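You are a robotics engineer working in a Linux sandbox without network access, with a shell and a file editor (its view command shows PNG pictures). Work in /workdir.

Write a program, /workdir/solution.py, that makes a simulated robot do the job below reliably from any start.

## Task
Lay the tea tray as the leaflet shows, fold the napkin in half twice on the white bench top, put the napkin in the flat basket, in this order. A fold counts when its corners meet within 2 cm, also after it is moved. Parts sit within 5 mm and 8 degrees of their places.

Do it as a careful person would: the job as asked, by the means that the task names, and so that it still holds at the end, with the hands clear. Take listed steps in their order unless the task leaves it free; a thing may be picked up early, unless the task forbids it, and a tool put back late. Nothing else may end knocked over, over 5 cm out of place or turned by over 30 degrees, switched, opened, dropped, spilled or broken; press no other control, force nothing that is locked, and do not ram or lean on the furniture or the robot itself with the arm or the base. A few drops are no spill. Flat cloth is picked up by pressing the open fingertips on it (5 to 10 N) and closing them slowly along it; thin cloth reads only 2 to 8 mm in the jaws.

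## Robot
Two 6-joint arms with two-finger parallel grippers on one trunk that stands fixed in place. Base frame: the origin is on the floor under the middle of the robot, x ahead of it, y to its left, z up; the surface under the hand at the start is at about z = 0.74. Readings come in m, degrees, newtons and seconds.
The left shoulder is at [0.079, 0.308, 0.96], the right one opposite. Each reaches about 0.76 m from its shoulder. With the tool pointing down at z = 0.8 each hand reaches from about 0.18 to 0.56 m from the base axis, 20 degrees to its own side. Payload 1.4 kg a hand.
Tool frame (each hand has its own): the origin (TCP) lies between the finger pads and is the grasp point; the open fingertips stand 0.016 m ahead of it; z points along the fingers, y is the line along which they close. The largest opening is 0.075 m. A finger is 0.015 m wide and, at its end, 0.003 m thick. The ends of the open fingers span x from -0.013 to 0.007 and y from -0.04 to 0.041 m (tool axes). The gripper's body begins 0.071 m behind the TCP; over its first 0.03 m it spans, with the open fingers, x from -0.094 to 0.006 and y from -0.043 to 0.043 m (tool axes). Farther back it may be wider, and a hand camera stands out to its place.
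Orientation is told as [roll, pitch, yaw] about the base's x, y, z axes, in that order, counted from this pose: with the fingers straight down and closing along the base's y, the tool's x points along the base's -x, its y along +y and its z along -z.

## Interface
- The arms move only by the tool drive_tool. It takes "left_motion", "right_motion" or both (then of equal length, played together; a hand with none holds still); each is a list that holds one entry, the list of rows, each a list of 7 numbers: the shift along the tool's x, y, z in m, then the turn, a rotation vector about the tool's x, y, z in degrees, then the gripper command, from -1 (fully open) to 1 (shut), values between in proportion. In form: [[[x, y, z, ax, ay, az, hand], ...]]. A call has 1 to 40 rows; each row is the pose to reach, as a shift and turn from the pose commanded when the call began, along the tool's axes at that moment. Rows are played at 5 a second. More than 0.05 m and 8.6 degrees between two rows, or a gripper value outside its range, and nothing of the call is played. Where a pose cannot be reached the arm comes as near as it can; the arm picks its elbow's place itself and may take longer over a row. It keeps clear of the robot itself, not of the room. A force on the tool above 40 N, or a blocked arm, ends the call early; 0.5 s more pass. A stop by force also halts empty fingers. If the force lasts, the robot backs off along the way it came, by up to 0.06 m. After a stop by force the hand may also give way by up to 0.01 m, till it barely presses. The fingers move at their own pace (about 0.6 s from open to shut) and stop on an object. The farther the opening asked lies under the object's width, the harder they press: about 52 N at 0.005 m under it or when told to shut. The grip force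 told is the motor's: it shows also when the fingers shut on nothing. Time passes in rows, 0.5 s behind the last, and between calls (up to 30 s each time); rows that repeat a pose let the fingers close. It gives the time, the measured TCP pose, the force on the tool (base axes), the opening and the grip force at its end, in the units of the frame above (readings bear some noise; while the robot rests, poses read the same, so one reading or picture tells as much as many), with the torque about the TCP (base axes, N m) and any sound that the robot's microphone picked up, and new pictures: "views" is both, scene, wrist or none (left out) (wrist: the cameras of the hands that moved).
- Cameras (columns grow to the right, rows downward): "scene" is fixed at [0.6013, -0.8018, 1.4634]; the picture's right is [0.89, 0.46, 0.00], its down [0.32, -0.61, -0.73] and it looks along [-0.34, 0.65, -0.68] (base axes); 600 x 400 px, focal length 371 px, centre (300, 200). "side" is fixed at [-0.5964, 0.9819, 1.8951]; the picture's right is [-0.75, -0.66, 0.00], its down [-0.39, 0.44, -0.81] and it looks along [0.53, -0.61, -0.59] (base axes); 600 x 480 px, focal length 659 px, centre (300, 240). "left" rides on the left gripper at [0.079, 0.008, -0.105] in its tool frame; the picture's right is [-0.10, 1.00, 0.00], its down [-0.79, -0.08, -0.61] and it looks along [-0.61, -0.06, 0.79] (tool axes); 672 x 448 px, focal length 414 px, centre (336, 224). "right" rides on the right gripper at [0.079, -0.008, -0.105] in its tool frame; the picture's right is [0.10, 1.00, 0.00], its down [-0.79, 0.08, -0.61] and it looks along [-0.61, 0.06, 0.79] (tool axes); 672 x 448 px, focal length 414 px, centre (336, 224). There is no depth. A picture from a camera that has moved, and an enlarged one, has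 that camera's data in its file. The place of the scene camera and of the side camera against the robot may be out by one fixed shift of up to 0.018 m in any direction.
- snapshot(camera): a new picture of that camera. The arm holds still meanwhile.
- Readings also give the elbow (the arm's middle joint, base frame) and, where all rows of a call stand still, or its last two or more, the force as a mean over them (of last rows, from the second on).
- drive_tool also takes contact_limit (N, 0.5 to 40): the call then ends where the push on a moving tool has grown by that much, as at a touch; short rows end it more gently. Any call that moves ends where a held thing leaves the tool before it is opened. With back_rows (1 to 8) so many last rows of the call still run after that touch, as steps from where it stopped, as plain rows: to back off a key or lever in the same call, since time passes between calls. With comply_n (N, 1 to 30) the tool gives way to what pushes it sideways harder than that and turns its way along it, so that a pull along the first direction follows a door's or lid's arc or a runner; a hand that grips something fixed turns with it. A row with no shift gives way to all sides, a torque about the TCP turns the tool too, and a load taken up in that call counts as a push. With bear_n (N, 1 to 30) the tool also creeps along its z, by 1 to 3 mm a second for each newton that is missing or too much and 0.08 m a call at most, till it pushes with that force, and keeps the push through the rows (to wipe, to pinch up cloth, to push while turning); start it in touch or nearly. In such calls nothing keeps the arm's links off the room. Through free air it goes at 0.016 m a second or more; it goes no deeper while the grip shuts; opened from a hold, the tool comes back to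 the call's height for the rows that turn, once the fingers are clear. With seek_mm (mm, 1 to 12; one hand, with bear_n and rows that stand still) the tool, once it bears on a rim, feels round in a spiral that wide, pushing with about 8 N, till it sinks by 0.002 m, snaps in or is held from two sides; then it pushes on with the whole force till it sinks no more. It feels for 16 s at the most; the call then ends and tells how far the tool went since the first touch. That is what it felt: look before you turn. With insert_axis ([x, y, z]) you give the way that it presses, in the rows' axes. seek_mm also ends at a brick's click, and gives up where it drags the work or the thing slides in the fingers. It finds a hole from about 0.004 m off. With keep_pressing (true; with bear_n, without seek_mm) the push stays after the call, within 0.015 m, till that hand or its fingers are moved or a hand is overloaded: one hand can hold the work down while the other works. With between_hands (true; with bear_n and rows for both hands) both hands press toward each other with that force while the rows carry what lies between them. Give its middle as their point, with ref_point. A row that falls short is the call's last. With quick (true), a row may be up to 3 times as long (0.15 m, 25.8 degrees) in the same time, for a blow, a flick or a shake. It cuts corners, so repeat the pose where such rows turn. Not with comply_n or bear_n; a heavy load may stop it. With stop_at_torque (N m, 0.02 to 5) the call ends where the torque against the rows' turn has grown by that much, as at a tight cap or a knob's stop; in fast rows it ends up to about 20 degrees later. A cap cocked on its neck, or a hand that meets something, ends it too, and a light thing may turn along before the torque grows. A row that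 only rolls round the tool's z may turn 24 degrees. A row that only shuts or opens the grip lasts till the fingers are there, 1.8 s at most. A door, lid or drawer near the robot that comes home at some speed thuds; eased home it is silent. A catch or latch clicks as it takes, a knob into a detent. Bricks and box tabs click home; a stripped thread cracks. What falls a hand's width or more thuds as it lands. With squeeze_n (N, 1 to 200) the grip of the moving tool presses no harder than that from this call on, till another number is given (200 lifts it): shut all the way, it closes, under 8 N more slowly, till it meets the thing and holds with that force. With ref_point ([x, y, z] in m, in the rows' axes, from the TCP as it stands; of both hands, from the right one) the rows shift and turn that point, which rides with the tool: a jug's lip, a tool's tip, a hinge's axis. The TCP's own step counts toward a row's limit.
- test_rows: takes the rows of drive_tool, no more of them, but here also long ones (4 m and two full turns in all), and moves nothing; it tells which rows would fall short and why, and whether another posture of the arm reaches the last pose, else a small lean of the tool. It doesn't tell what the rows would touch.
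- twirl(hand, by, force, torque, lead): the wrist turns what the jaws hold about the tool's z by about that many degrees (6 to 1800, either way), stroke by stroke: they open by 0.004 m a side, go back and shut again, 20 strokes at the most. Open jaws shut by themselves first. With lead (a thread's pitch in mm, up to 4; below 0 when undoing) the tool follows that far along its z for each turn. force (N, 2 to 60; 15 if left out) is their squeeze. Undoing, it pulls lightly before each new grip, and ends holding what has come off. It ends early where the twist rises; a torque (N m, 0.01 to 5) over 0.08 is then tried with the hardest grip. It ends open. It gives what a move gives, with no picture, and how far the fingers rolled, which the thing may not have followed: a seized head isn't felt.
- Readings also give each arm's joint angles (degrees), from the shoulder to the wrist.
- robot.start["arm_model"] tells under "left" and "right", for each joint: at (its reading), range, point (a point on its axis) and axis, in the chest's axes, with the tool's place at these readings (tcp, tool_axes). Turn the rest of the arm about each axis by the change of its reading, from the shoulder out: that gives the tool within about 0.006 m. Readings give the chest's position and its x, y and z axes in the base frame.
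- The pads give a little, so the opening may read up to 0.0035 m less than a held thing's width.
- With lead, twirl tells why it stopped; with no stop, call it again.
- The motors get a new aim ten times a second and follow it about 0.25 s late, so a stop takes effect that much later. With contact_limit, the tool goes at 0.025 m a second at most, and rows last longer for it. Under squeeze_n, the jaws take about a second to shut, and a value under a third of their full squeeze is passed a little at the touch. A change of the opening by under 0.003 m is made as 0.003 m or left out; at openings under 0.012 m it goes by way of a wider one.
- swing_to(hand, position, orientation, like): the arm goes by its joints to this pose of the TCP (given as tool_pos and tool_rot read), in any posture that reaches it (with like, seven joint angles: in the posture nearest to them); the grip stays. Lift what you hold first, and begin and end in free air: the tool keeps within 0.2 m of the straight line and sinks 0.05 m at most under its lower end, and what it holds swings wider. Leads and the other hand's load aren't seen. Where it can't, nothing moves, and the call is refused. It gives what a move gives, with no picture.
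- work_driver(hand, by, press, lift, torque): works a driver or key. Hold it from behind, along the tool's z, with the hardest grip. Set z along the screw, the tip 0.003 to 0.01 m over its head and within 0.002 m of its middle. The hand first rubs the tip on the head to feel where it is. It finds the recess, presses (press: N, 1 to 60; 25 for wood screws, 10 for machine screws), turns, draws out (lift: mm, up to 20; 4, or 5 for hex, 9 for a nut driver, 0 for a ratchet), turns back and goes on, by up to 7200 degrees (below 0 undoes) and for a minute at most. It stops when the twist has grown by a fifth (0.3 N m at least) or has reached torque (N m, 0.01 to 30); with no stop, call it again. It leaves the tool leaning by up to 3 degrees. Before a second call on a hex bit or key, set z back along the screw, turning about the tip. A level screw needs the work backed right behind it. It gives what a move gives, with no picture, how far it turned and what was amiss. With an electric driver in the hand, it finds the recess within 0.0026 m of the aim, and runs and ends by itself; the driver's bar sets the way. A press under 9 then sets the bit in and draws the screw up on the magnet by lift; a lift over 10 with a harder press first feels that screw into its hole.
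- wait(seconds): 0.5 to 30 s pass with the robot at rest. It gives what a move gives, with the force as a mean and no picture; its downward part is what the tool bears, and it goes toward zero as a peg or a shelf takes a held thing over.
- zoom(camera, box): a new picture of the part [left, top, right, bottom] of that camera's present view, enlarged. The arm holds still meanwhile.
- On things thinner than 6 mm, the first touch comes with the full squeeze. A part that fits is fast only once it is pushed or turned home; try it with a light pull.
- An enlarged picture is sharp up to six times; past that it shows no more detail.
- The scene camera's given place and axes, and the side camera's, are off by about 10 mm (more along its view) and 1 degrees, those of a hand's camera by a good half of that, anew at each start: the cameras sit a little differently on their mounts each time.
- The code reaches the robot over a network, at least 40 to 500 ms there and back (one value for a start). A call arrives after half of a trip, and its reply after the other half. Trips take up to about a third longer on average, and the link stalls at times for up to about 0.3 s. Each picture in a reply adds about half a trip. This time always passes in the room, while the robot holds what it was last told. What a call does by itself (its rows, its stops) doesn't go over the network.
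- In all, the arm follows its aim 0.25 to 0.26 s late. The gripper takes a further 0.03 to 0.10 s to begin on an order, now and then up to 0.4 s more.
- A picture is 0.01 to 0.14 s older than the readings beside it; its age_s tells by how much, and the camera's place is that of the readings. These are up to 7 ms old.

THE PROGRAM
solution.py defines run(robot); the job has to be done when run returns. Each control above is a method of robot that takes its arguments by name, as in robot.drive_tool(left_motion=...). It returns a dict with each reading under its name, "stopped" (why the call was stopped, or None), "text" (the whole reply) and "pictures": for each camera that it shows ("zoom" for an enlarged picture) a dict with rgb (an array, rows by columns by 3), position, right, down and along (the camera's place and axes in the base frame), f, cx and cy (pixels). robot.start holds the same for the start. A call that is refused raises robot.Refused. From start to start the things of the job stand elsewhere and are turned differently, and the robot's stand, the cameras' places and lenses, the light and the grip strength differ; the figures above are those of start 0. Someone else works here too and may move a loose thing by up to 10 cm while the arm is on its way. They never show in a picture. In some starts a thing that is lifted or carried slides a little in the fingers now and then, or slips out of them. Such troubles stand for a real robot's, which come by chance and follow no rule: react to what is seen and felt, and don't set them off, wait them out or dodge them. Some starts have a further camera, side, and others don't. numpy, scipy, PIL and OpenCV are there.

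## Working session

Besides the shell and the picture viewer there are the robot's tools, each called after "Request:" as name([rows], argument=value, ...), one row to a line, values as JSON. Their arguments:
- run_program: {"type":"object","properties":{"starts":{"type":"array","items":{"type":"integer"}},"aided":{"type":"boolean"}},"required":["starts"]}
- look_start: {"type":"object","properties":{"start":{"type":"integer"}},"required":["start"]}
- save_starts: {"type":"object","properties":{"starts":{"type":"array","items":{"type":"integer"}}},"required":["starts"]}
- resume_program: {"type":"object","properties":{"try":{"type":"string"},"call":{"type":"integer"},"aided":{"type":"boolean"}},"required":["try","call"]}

Start 0 reads:
clock: 0.0
left_tool_pos: [0.2931, 0.4143, 0.9586]
left_tool_rot: [0.6, 0.3, 0.3]
left_force: [0.1, 1.1, 0.1]
left_wrist_torque: [0.02, -0.01, 0.04]
left_finger_gap: 0.075
left_gripper_force: 0.0
left_joint angles: [-22.1, 6.2, 0.0, 102.9, 70.9, 90.6, -21.9]
left_elbow: [0.1051, 0.318, 1.2218]
right_tool_pos: [0.3383, -0.2011, 0.9608]
right_tool_rot: [0.6, 0.1, 0.2]
right_force: [-0.2, 0.2, -0.1]
right_wrist_torque: [-0.03, 0.0, 0.06]
right_finger_gap: 0.075
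right_gripper_force: 0.2
right_joint angles: [16.8, 14.3, 0.0, 92.9, 72.8, 89.4, 16.6]
right_elbow: [0.141, -0.2748, 1.2159]
chest position: [0.0, 0.0, 0.9599]
chest axes: [[1.0, 0.0, 0.0], [0.0, 1.0, 0.0], [0.0, 0.0, 1.0]]
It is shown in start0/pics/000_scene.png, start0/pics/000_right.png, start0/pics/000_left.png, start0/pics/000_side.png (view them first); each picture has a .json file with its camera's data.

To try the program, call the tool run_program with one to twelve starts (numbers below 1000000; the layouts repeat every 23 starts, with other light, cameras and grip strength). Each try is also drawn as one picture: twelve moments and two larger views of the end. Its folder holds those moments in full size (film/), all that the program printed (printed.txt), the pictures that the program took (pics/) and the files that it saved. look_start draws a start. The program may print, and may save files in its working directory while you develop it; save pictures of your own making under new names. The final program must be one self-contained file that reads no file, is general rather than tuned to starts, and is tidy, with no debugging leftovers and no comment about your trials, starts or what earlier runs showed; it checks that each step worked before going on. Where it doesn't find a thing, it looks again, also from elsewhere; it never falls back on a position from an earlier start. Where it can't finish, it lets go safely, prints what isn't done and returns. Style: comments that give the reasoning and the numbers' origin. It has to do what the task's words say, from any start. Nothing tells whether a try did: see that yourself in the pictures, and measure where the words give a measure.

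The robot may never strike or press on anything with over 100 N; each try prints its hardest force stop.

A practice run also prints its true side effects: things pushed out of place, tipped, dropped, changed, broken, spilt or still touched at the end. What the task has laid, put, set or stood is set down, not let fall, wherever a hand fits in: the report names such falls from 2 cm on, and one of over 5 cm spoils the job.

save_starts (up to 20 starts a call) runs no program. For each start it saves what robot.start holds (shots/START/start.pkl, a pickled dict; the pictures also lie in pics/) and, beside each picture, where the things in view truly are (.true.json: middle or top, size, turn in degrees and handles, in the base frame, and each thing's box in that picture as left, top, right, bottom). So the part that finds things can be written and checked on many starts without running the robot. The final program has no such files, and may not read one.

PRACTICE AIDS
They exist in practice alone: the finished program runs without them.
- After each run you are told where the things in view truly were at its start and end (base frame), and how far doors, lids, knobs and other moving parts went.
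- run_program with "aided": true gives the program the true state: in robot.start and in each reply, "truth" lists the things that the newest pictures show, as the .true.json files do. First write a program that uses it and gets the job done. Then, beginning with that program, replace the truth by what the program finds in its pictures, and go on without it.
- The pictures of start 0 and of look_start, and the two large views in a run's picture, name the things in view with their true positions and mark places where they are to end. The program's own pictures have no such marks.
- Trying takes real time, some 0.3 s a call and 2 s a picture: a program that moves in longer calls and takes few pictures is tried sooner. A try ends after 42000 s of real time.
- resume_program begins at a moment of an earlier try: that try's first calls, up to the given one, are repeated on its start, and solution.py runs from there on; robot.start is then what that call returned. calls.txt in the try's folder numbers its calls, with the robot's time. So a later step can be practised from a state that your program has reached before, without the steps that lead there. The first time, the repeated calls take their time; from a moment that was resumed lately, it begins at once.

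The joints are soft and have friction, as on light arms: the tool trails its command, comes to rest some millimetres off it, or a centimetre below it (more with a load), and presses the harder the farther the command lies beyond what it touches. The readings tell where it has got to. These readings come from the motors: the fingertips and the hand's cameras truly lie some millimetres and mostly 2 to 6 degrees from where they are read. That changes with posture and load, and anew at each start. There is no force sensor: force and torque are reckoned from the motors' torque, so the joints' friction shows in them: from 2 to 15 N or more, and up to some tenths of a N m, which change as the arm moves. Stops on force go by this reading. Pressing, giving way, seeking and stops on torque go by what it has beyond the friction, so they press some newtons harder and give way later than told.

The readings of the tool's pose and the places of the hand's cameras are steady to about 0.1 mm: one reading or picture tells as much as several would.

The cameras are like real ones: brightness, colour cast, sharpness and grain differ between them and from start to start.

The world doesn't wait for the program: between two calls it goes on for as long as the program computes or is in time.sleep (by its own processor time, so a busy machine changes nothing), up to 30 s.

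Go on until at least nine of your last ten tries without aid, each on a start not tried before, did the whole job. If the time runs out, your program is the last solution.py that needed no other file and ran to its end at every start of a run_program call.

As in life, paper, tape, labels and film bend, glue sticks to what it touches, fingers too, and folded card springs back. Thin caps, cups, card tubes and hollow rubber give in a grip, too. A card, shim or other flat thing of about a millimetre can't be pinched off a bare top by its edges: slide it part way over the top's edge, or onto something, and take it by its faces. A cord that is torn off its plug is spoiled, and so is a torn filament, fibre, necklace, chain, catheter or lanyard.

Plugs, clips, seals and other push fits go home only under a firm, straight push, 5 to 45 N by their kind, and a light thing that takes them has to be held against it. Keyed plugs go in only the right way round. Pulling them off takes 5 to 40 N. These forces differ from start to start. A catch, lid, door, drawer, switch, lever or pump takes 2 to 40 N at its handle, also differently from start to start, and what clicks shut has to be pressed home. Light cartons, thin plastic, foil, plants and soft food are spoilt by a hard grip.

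```bash
cd /workdir; ls -laR . | head -60; cat start0/pics/*.json; nproc; free -g; python3 -V; pip list 2>/dev/null
```

```text
.:
total 16
drwxr-xr-x  4 agent agent 4096 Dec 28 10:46 .
drwxr-xr-x 22 root  root  4096 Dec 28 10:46 ..
drwxr-xr-x  2 agent agent 4096 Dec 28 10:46 pics
drwxr-xr-x  3 agent agent 4096 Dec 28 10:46 start0

./pics:
total 8
drwxr-xr-x 2 agent agent 4096 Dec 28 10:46 .
drwxr-xr-x 4 agent agent 4096 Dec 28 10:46 ..

./start0:
total 12
drwxr-xr-x 3 agent agent 4096 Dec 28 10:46 .
drwxr-xr-x 4 agent agent 4096 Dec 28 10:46 ..
drwxr-xr-x 2 agent agent 4096 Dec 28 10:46 pics

./start0/pics:
total 1628
drwxr-xr-x 2 agent agent   4096 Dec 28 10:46 .
drwxr-xr-x 3 agent agent   4096 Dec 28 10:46 ..
-rw-r--r-- 1 agent agent    198 Jan  1  1970 000_left.json
-rw-r--r-- 1 agent agent 337189 Jan  1  1970 000_left.png
-rw-r--r-- 1 agent agent    198 Jan  1  1970 000_right.json
-rw-r--r-- 1 agent agent 426010 Jan  1  1970 000_right.png
-rw-r--r-- 1 agent agent    197 Jan  1  1970 000_scene.json
-rw-r--r-- 1 agent agent 385083 Jan  1  1970 000_scene.png
-rw-r--r-- 1 agent agent    200 Jan  1  1970 000_side.json
-rw-r--r-- 1 agent agent 480972 Jan  1  1970 000_side.png
{"position": [0.2146, 0.421, 1.0643], "right": [0.0928, 0.9956, 0.0092], "down": [0.7905, -0.0792, 0.6075], "along": [0.6055, -0.0491, -0.7943], "f": 414.2, "cx": 336.0, "cy": 224.0, "age_s": 0.029}{"position": [0.259, -0.2096, 1.0656], "right": [-0.1019, 0.9948, 0.0096], "down": [0.7877, 0.0748, 0.6116], "along": [0.6076, 0.0699, -0.7911], "f": 414.2, "cx": 336.0, "cy": 224.0, "age_s": 0.018}{"position": [0.6013, -0.8018, 1.4634], "right": [0.887, 0.4618, 0.0], "down": [0.3155, -0.6059, -0.7303], "along": [-0.3372, 0.6478, -0.6831], "f": 370.6, "cx": 300.0, "cy": 200.0, "age_s": 0.042}{"position":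 [-0.5964, 0.9819, 1.8951], "right": [-0.7514, -0.6599, 0.0], "down": [-0.3884, 0.4422, -0.8085], "along": [0.5335, -0.6075, -0.5885], "f": 659.4, "cx": 300.0, "cy": 240.0, "age_s": 0.031}2
               total        used        free      shared  buff/cache   available
Mem:               3           0           3           0           0           3
Swap:              0           0           0
Python 3.13.15
```

View /workdir/start0/pics/000_scene.png

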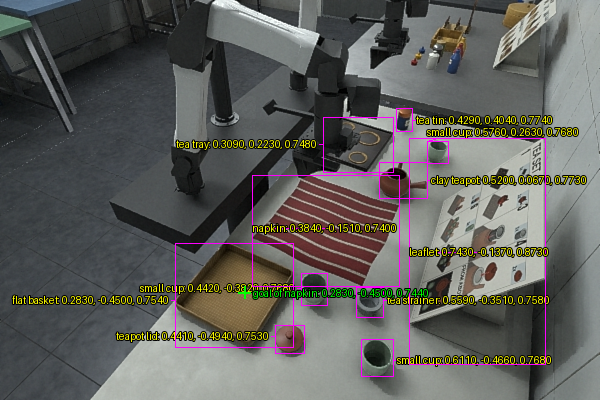

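View /workdir/start0/pics/000_right.png

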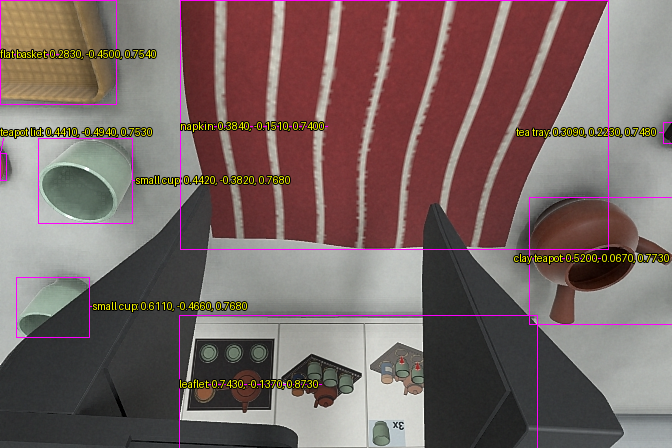

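View /workdir/start0/pics/000_left.png

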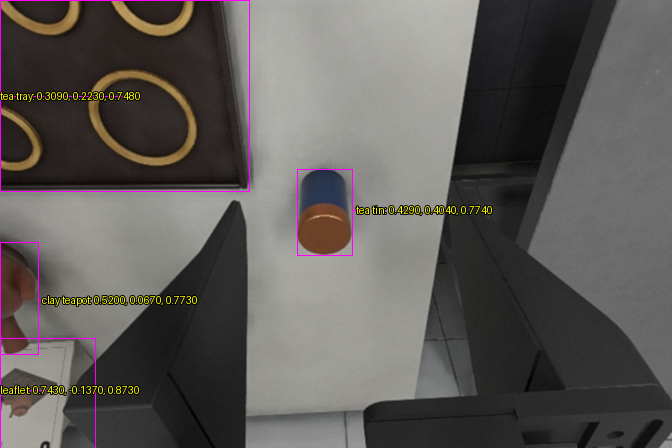

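View /workdir/start0/pics/000_side.png

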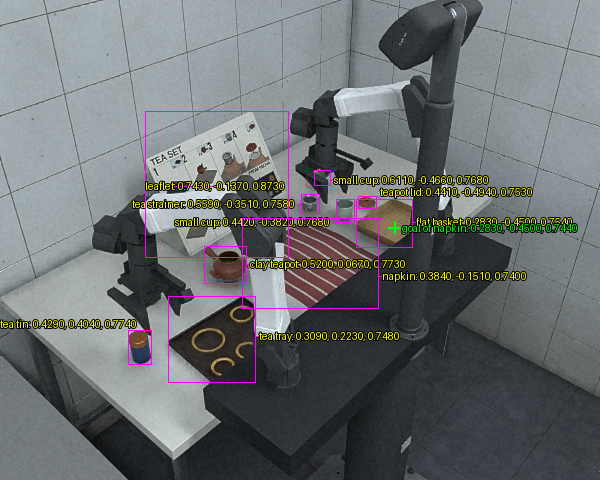

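Request:
save_starts(starts=[0,1,2,3,4,5,6,7,8,9,10,11,12,13,14,15,16,17,18,19])

```text
shots/0: start.pkl, pics/000_scene.true.json, pics/000_right.true.json, pics/000_left.true.json, pics/000_side.true.json
shots/1: start.pkl, pics/000_scene.true.json, pics/000_right.true.json, pics/000_left.true.json, pics/000_side.true.json
shots/2: start.pkl, pics/000_scene.true.json, pics/000_right.true.json, pics/000_left.true.json, pics/000_side.true.json
shots/3: start.pkl, pics/000_scene.true.json, pics/000_right.true.json, pics/000_left.true.json, pics/000_side.true.json
shots/4: start.pkl, pics/000_scene.true.json, pics/000_right.true.json, pics/000_left.true.json, pics/000_side.true.json
shots/5: start.pkl, pics/000_scene.true.json, pics/000_right.true.json, pics/000_left.true.json, pics/000_side.true.json
shots/6: start.pkl, pics/000_scene.true.json, pics/000_right.true.json, pics/000_left.true.json, pics/000_side.true.json
shots/7: start.pkl, pics/000_scene.true.json, pics/000_right.true.json, pics/000_left.true.json, pics/000_side.true.json
shots/8: start.pkl, pics/000_scene.true.json, pics/000_right.true.json, pics/000_left.true.json, pics/000_side.true.json
shots/9: start.pkl, pics/000_scene.true.json, pics/000_right.true.json, pics/000_left.true.json, pics/000_side.true.json
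shots/10: start.pkl, pics/000_scene.true.json, pics/000_right.true.json, pics/000_left.true.json, pics/000_side.true.json
shots/11: start.pkl, pics/000_scene.true.json, pics/000_right.true.json, pics/000_left.true.json, pics/000_side.true.json
shots/12: start.pkl, pics/000_scene.true.json, pics/000_right.true.json, pics/000_left.true.json, pics/000_side.true.json
shots/13: start.pkl, pics/000_scene.true.json, pics/000_right.true.json, pics/000_left.true.json, pics/000_side.true.json
shots/14: start.pkl, pics/000_scene.true.json, pics/000_right.true.json, pics/000_left.true.json, pics/000_side.true.json
shots/15: start.pkl, pics/000_scene.true.json, pics/000_right.true.json, pics/000_left.true.json, pics/000_side.true.json
shots/16: start.pkl, pics/000_scene.true.json, pics/000_right.true.json, pics/000_left.true.json, pics/000_side.true.json
shots/17: start.pkl, pics/000_scene.true.json, pics/000_right.true.json, pics/000_left.true.json, pics/000_side.true.json
shots/18: start.pkl, pics/000_scene.true.json, pics/000_right.true.json, pics/000_left.true.json, pics/000_side.true.json
shots/19: start.pkl, pics/000_scene.true.json, pics/000_right.true.json, pics/000_left.true.json, pics/000_side.true.json
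```

Request:
save_starts(starts=[20,21,22,23,24,25,26,27,28,29,30,31,32,33,34,35,36,37,38,39])

```text
shots/20: start.pkl, pics/000_scene.true.json, pics/000_right.true.json, pics/000_left.true.json, pics/000_side.true.json
shots/21: start.pkl, pics/000_scene.true.json, pics/000_right.true.json, pics/000_left.true.json, pics/000_side.true.json
shots/22: start.pkl, pics/000_scene.true.json, pics/000_right.true.json, pics/000_left.true.json, pics/000_side.true.json
shots/23: start.pkl, pics/000_scene.true.json, pics/000_right.true.json, pics/000_left.true.json, pics/000_side.true.json
shots/24: start.pkl, pics/000_scene.true.json, pics/000_right.true.json, pics/000_left.true.json, pics/000_side.true.json
shots/25: start.pkl, pics/000_scene.true.json, pics/000_right.true.json, pics/000_left.true.json, pics/000_side.true.json
shots/26: start.pkl, pics/000_scene.true.json, pics/000_right.true.json, pics/000_left.true.json, pics/000_side.true.json
shots/27: start.pkl, pics/000_scene.true.json, pics/000_right.true.json, pics/000_left.true.json, pics/000_side.true.json
shots/28: start.pkl, pics/000_scene.true.json, pics/000_right.true.json, pics/000_left.true.json, pics/000_side.true.json
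shots/29: start.pkl, pics/000_scene.true.json, pics/000_right.true.json, pics/000_left.true.json, pics/000_side.true.json
shots/30: start.pkl, pics/000_scene.true.json, pics/000_right.true.json, pics/000_left.true.json, pics/000_side.true.json
shots/31: start.pkl, pics/000_scene.true.json, pics/000_right.true.json, pics/000_left.true.json, pics/000_side.true.json
shots/32: start.pkl, pics/000_scene.true.json, pics/000_right.true.json, pics/000_left.true.json, pics/000_side.true.json
shots/33: start.pkl, pics/000_scene.true.json, pics/000_right.true.json, pics/000_left.true.json, pics/000_side.true.json
shots/34: start.pkl, pics/000_scene.true.json, pics/000_right.true.json, pics/000_left.true.json, pics/000_side.true.json
shots/35: start.pkl, pics/000_scene.true.json, pics/000_right.true.json, pics/000_left.true.json, pics/000_side.true.json
shots/36: start.pkl, pics/000_scene.true.json, pics/000_right.true.json, pics/000_left.true.json, pics/000_side.true.json
shots/37: start.pkl, pics/000_scene.true.json, pics/000_right.true.json, pics/000_left.true.json, pics/000_side.true.json
shots/38: start.pkl, pics/000_scene.true.json, pics/000_right.true.json, pics/000_left.true.json, pics/000_side.true.json
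shots/39: start.pkl, pics/000_scene.true.json, pics/000_right.true.json, pics/000_left.true.json, pics/000_side.true.json
```

```bash
cd /workdir; cat shots/0/pics/000_scene.true.json; echo; python3 -c "
import pickle
s=pickle.load(open('shots/0/start.pkl','rb'))
for k,v in s.items():
    if k=='pictures':
        for c,p in v.items(): print(c,{a:(b.shape if hasattr(b,'shape') else b) for a,b in p.items()})
    else: print(k,repr(v))
"
```

```text
{"time_s": 0.0, "things": [{"name": "tea tray", "centre": [0.309, 0.223, 0.748], "size": [0.24, 0.2, 0.016], "yaw": -93.0, "tilt": 0, "foot_top_z": [0.74, 0.756], "box": [323, 117, 393, 172]}, {"name": "clay teapot", "centre": [0.52, 0.067, 0.773], "size": [0.134, 0.119, 0.066], "yaw": 4.0, "tilt": 0, "foot_top_z": [0.74, 0.806], "box": [379, 162, 427, 198]}, {"name": "tea tin", "centre": [0.429, 0.404, 0.774], "size": [0.045, 0.045, 0.069], "yaw": 87.0, "tilt": 0, "foot_top_z": [0.74, 0.809], "box": [396, 108, 412, 131]}, {"name": "small cup", "centre": [0.576, 0.263, 0.768], "size": [0.056, 0.055, 0.056], "yaw": -158.0, "tilt": 0, "foot_top_z": [0.74, 0.796], "box": [427, 141, 448, 163]}, {"name": "small cup", "centre": [0.442, -0.382, 0.768], "size": [0.056, 0.055, 0.056], "yaw": 43.0, "tilt": 0, "foot_top_z": [0.74, 0.796], "box": [301, 273, 327, 305]}, {"name": "small cup", "centre": [0.611, -0.466, 0.768], "size": [0.056, 0.055, 0.056], "yaw": 127.0, "tilt": 0, "foot_top_z": [0.74, 0.796], "box": [361, 339, 393, 376]}, {"name": "tea strainer", "centre": [0.559, -0.351, 0.758], "size": [0.058, 0.058, 0.037], "yaw": 93.0, "tilt": 0, "foot_top_z": [0.74, 0.777], "box": [356, 287, 383, 317]}, {"name": "teapot lid", "centre": [0.441, -0.494, 0.753], "size": [0.058, 0.058, 0.027], "yaw": -67.0, "tilt": 0, "foot_top_z": [0.74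, 0.767], "box": [275, 325, 304, 353]}, {"name": "napkin", "centre": [0.384, -0.151, 0.74], "corners": [[0.532, -0.001, 0.741], [0.229, 0.008, 0.742], [0.226, -0.295, 0.741], [0.53, -0.303, 0.741]], "top_z": 0.742, "own_corners": [[0.229, 0.008, 0.742], [0.226, -0.295, 0.741], [0.53, -0.303, 0.741], [0.532, -0.001, 0.741]], "lies_open": 1.0, "box": [252, 175, 399, 286]}, {"name": "white bench top", "top": [0.528, -0.15, 0.74], "size": [1.33, 0.7], "yaw": -90.0}, {"name": "napkin basket", "top": [0.283, -0.45, 0.744], "size": [0.187, 0.187], "yaw": -91.0}, {"name": "flat basket", "centre": [0.283, -0.45, 0.754], "size": [0.195, 0.195, 0.028], "yaw": -91.0, "tilt": 0, "foot_top_z": [0.74, 0.768], "box": [175, 243, 293, 347]}, {"name": "leaflet", "centre": [0.743, -0.137, 0.873], "size": [0.42, 0.193, 0.265], "yaw": -89.0, "tilt": 0, "foot_top_z": [0.74, 1.005], "box": [409, 138, 545, 364]}]}
stopped None
text 'clock: 0.0\nleft_tool_pos: [0.2931, 0.4143, 0.9586]\nleft_tool_rot: [0.6, 0.3, 0.3]\nleft_force: [0.1, 1.1, 0.1]\nleft_wrist_torque: [0.02, -0.01, 0.04]\nleft_finger_gap: 0.075\nleft_gripper_force: 0.0\nleft_joint angles: [-22.1, 6.2, 0.0, 102.9, 70.9, 90.6, -21.9]\nleft_elbow: [0.1051, 0.318, 1.2218]\nright_tool_pos: [0.3383, -0.2011, 0.9608]\nright_tool_rot: [0.6, 0.1, 0.2]\nright_force: [-0.2, 0.2, -0.1]\nright_wrist_torque: [-0.03, 0.0, 0.06]\nright_finger_gap: 0.075\nright_gripper_force: 0.2\nright_joint angles: [16.8, 14.3, 0.0, 92.9, 72.8, 89.4, 16.6]\nright_elbow: [0.141, -0.2748, 1.2159]\nchest position: [0.0, 0.0, 0.9599]\nchest axes: [[1.0, 0.0, 0.0], [0.0, 1.0, 0.0], [0.0, 0.0, 1.0]]'
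clock 0.0
left_tool_pos [0.2931, 0.4143, 0.9586]
left_tool_rot [0.6, 0.3, 0.3]
left_force [0.1, 1.1, 0.1]
left_wrist_torque [0.02, -0.01, 0.04]
left_finger_gap 0.075
left_gripper_force 0.0
left_joint angles [-22.1, 6.2, 0.0, 102.9, 70.9, 90.6, -21.9]
left_elbow [0.1051, 0.318, 1.2218]
right_tool_pos [0.3383, -0.2011, 0.9608]
right_tool_rot [0.6, 0.1, 0.2]
right_force [-0.2, 0.2, -0.1]
right_wrist_torque [-0.03, 0.0, 0.06]
right_finger_gap 0.075
right_gripper_force 0.2
right_joint angles [16.8, 14.3, 0.0, 92.9, 72.8, 89.4, 16.6]
right_elbow [0.141, -0.2748, 1.2159]
chest position [0.0, 0.0, 0.9599]
chest axes [[1.0, 0.0, 0.0], [0.0, 1.0, 0.0], [0.0, 0.0, 1.0]]
scene {'position': (3,), 'right': (3,), 'down': (3,), 'along': (3,), 'f': 370.6, 'cx': 300.0, 'cy': 200.0, 'age_s': 0.042, 'rgb': (400, 600, 3)}
right {'position': (3,), 'right': (3,), 'down': (3,), 'along': (3,), 'f': 414.2, 'cx': 336.0, 'cy': 224.0, 'age_s': 0.018, 'rgb': (448, 672, 3)}
left {'position': (3,), 'right': (3,), 'down': (3,), 'along': (3,), 'f': 414.2, 'cx': 336.0, 'cy': 224.0, 'age_s': 0.029, 'rgb': (448, 672, 3)}
side {'position': (3,), 'right': (3,), 'down': (3,), 'along': (3,), 'f': 659.4, 'cx': 300.0, 'cy': 240.0, 'age_s': 0.031, 'rgb': (480, 600, 3)}
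arm_model {'left': {'at': [-22.13, 6.23, 0.0, 102.92, 70.89, 90.64, -21.87], 'range': [[-148.0, 173.0], [-88.0, 118.0], [0.0, 0.0], [2.0, 175.0], [-88.0, 88.0], [2.0, 178.0], [-118.0, 118.0]], 'point': [[0.06, 0.3, -0.0409], [0.0785, 0.3075, 0.0], [0.0785, 0.3075, 0.0], [0.1051, 0.3183, 0.2624], [0.3377, 0.4129, 0.2388], [0.3742, 0.4278, 0.1648], [0.3375, 0.4132, 0.1295]], 'axis': [[0.0, 0.0, -1.0], [-0.3766, 0.9264, 0.0], [0.0, 0.0, 0.0], [-0.3766, 0.9264, 0.0], [-0.3766, 0.9264, 0.0], [0.9264, 0.3766, -0.0006], [0.0048, -0.0102, 0.9999]], 'slides': [False, False, False, False, False, False, False], 'tcp': [0.2929, 0.4144, -0.0013], 'tool_axes': [[-1.0, -0.0045, 0.0047], [-0.0044, 0.9999, 0.0102], [-0.0048, 0.0102, -0.9999]]}, 'right': {'at': [16.8, 14.27, 0.0, 92.86, 72.8, 89.43, 16.56], 'range': [[-148.0, 173.0], [-88.0, 118.0], [0.0, 0.0], [2.0, 175.0], [-88.0, 88.0], [2.0, 178.0], [-118.0, 118.0]], 'point': [[0.06, -0.3, -0.0409], [0.0791, -0.2942, 0.0], [0.0791, -0.2942, 0.0], [0.1414, -0.2754, 0.2559], [0.3825, -0.2026, 0.2411], [0.4204, -0.1912, 0.1671], [0.3825, -0.2023, 0.1318]], 'axis': [[0.0, 0.0, 1.0], [-0.289, 0.9573, 0.0], [0.0, 0.0, 0.0], [-0.289, 0.9573, 0.0], [-0.289, 0.9573, 0.0], [-0.9573, -0.289, -0.0013], [-0.0017, 0.0099, -1.0]], 'slides': [False, False, False, False, False, False, False], 'tcp': [0.3383, -0.2011, 0.0008], 'tool_axes': [[-1.0, -0.0042, 0.0016], [-0.0042, 0.9999, 0.0099], [-0.0017, 0.0099, -1.0]]}}
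```

```bash
cd /workdir; mkdir -p v; cat > dev_util.py <<'E'
import pickle, json, numpy as np, cv2
from PIL import Image
def load(s): return pickle.load(open(f'/workdir/shots/{s}/start.pkl','rb'))
def truth(s):
    import glob
    out=[]
    for f in glob.glob(f'/workdir/shots/{s}/pics/*.true.json'):
        for t in json.load(open(f))['things']:
            key=(t['name'],tuple(t.get('centre',t.get('top'))))
            if key not in [k for k,_ in out]: out.append((key,t))
    return [t for _,t in out]
def sheet(ims,cols,path,labels=None):
    h=max(i.shape[0] for i in ims); w=max(i.shape[1] for i in ims)
    rows=(len(ims)+cols-1)//cols
    S=np.zeros((rows*h,cols*w,3),np.uint8)
    for k,i in enumerate(ims):
        i=np.ascontiguousarray(i).copy()
        if i.ndim==2: i=np.dstack([i]*3)
        if labels: cv2.putText(i,str(labels[k]),(4,16),0,0.55,(255,255,0),2)
        S[k//cols*h:k//cols*h+i.shape[0],k%cols*w:k%cols*w+i.shape[1]]=i
    Image.fromarray(S).save(path)
E
python3 -c "
from dev_util import *
for b in range(2):
    ss=list(range(b*12,b*12+12))
    sheet([load(s)['pictures']['scene']['rgb'] for s in ss],3,f'v/scene{b}.png',ss)
for s in range(25):
    st=load(s)
    print(s,list(st['pictures']),st['pictures']['scene']['position'],st['pictures']['scene']['f'],st['left_tool_pos'],st['right_tool_pos'])
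"
```

```text
0 ['scene', 'right', 'left', 'side'] [ 0.6013 -0.8018  1.4634] 370.6 [0.2931, 0.4143, 0.9586] [0.3383, -0.2011, 0.9608]
1 ['scene', 'right', 'left', 'side'] [ 0.6275 -0.7296  1.5059] 346.1 [0.2737, 0.4502, 0.9627] [0.2511, -0.4737, 1.0206]
2 ['scene', 'right', 'left', 'side'] [0.6919 0.7063 1.6192] 337.6 [0.2432, 0.4856, 0.976] [0.2781, -0.4389, 0.9541]
3 ['scene', 'right', 'left', 'side'] [0.7153 0.593  1.5765] 371.1 [0.353, 0.1781, 0.9611] [0.3151, -0.11, 0.9609]
4 ['scene', 'right', 'left', 'side'] [0.7651 0.6467 1.4568] 439.6 [0.2845, 0.428, 0.9532] [0.3218, -0.2305, 0.985]
5 ['scene', 'right', 'left', 'side'] [ 0.2313 -0.6799  1.6629] 392.8 [0.2657, 0.4619, 0.9595] [0.2623, -0.4673, 1.0092]
6 ['scene', 'right', 'left', 'side'] [-0.4982  1.0249  2.0689] 549.5 [0.3548, 0.2951, 0.955] [0.2967, -0.4037, 0.9543]
7 ['scene', 'right', 'left', 'side'] [ 0.7612 -0.6362  1.6507] 375.3 [0.3048, 0.3823, 0.9823] [0.3316, -0.3118, 0.9559]
8 ['scene', 'right', 'left', 'side'] [-0.1301  0.9823  2.2687] 549.5 [0.351, 0.1784, 0.9561] [0.2789, -0.4392, 0.9544]
9 ['scene', 'right', 'left', 'side'] [ 0.5372 -0.8185  1.6149] 341.7 [0.2955, 0.4061, 0.9549] [0.3079, -0.2454, 1.0305]
10 ['scene', 'right', 'left', 'side'] [0.7607 0.4719 1.6615] 350.6 [0.339, 0.2066, 0.961] [0.2763, -0.4461, 0.9592]
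11 ['scene', 'right', 'left', 'side'] [0.6505 0.7525 1.5893] 345.0 [0.3072, 0.5477, 0.9572] [0.2744, -0.4456, 0.954]
12 ['scene', 'right', 'left', 'side'] [0.6439 0.5345 1.6774] 328.9 [0.2657, 0.0573, 0.9995] [0.2343, -0.4976, 0.9556]
13 ['scene', 'right', 'left', 'side'] [ 0.7278 -0.589   1.5968] 329.4 [0.2537, 0.4773, 0.9754] [0.2722, -0.4493, 1.0113]
14 ['scene', 'right', 'left', 'side'] [ 0.6619 -0.7227  1.542 ] 362.7 [0.2763, 0.4436, 1.0126] [0.2482, -0.4832, 0.9988]
15 ['scene', 'right', 'left', 'side'] [0.5027 0.7928 1.5425] 373.4 [0.2415, 0.4926, 0.9538] [0.2794, -0.435, 0.9533]
16 ['scene', 'right', 'left', 'side'] [0.5579 0.7898 1.4542] 373.5 [0.2693, 0.4525, 0.9535] [0.3597, -0.1635, 0.9556]
17 ['scene', 'right', 'left', 'side'] [ 0.8075 -0.823   1.4134] 417.1 [0.2688, 0.0577, 0.956] [0.2987, -0.2568, 0.9548]
18 ['scene', 'right', 'left', 'side'] [0.136  0.7119 1.3999] 469.3 [0.2724, 0.0394, 0.9573] [0.2587, -0.5925, 0.9569]
19 ['scene', 'right', 'left', 'side'] [-0.0936  0.6642  1.9407] 549.5 [0.2712, 0.4483, 1.0126] [0.2548, -0.4762, 1.0138]
20 ['scene', 'right', 'left', 'side'] [0.1595 0.419  1.7401] 486.4 [0.2723, 0.0308, 0.9562] [0.2887, -0.2685, 0.9789]
21 ['scene', 'right', 'left', 'side'] [0.7657 0.5958 1.5306] 388.0 [0.3558, 0.1743, 0.9558] [0.2618, -0.4691, 0.9533]
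22 ['scene', 'right', 'left', 'side'] [0.267  0.6526 1.475 ] 429.7 [0.315, 0.107, 0.9848] [0.3173, -0.2334, 1.0075]
23 ['scene', 'right', 'left', 'side'] [ 0.6632 -0.6545  1.5932] 352.9 [0.2941, 0.4148, 0.9584] [0.2724, -0.5762, 0.9614]
24 ['scene', 'right', 'left', 'side'] [0.4076 1.0596 1.6295] 549.5 [0.2755, 0.4514, 0.9606] [0.3375, -0.2044, 0.9552]
```

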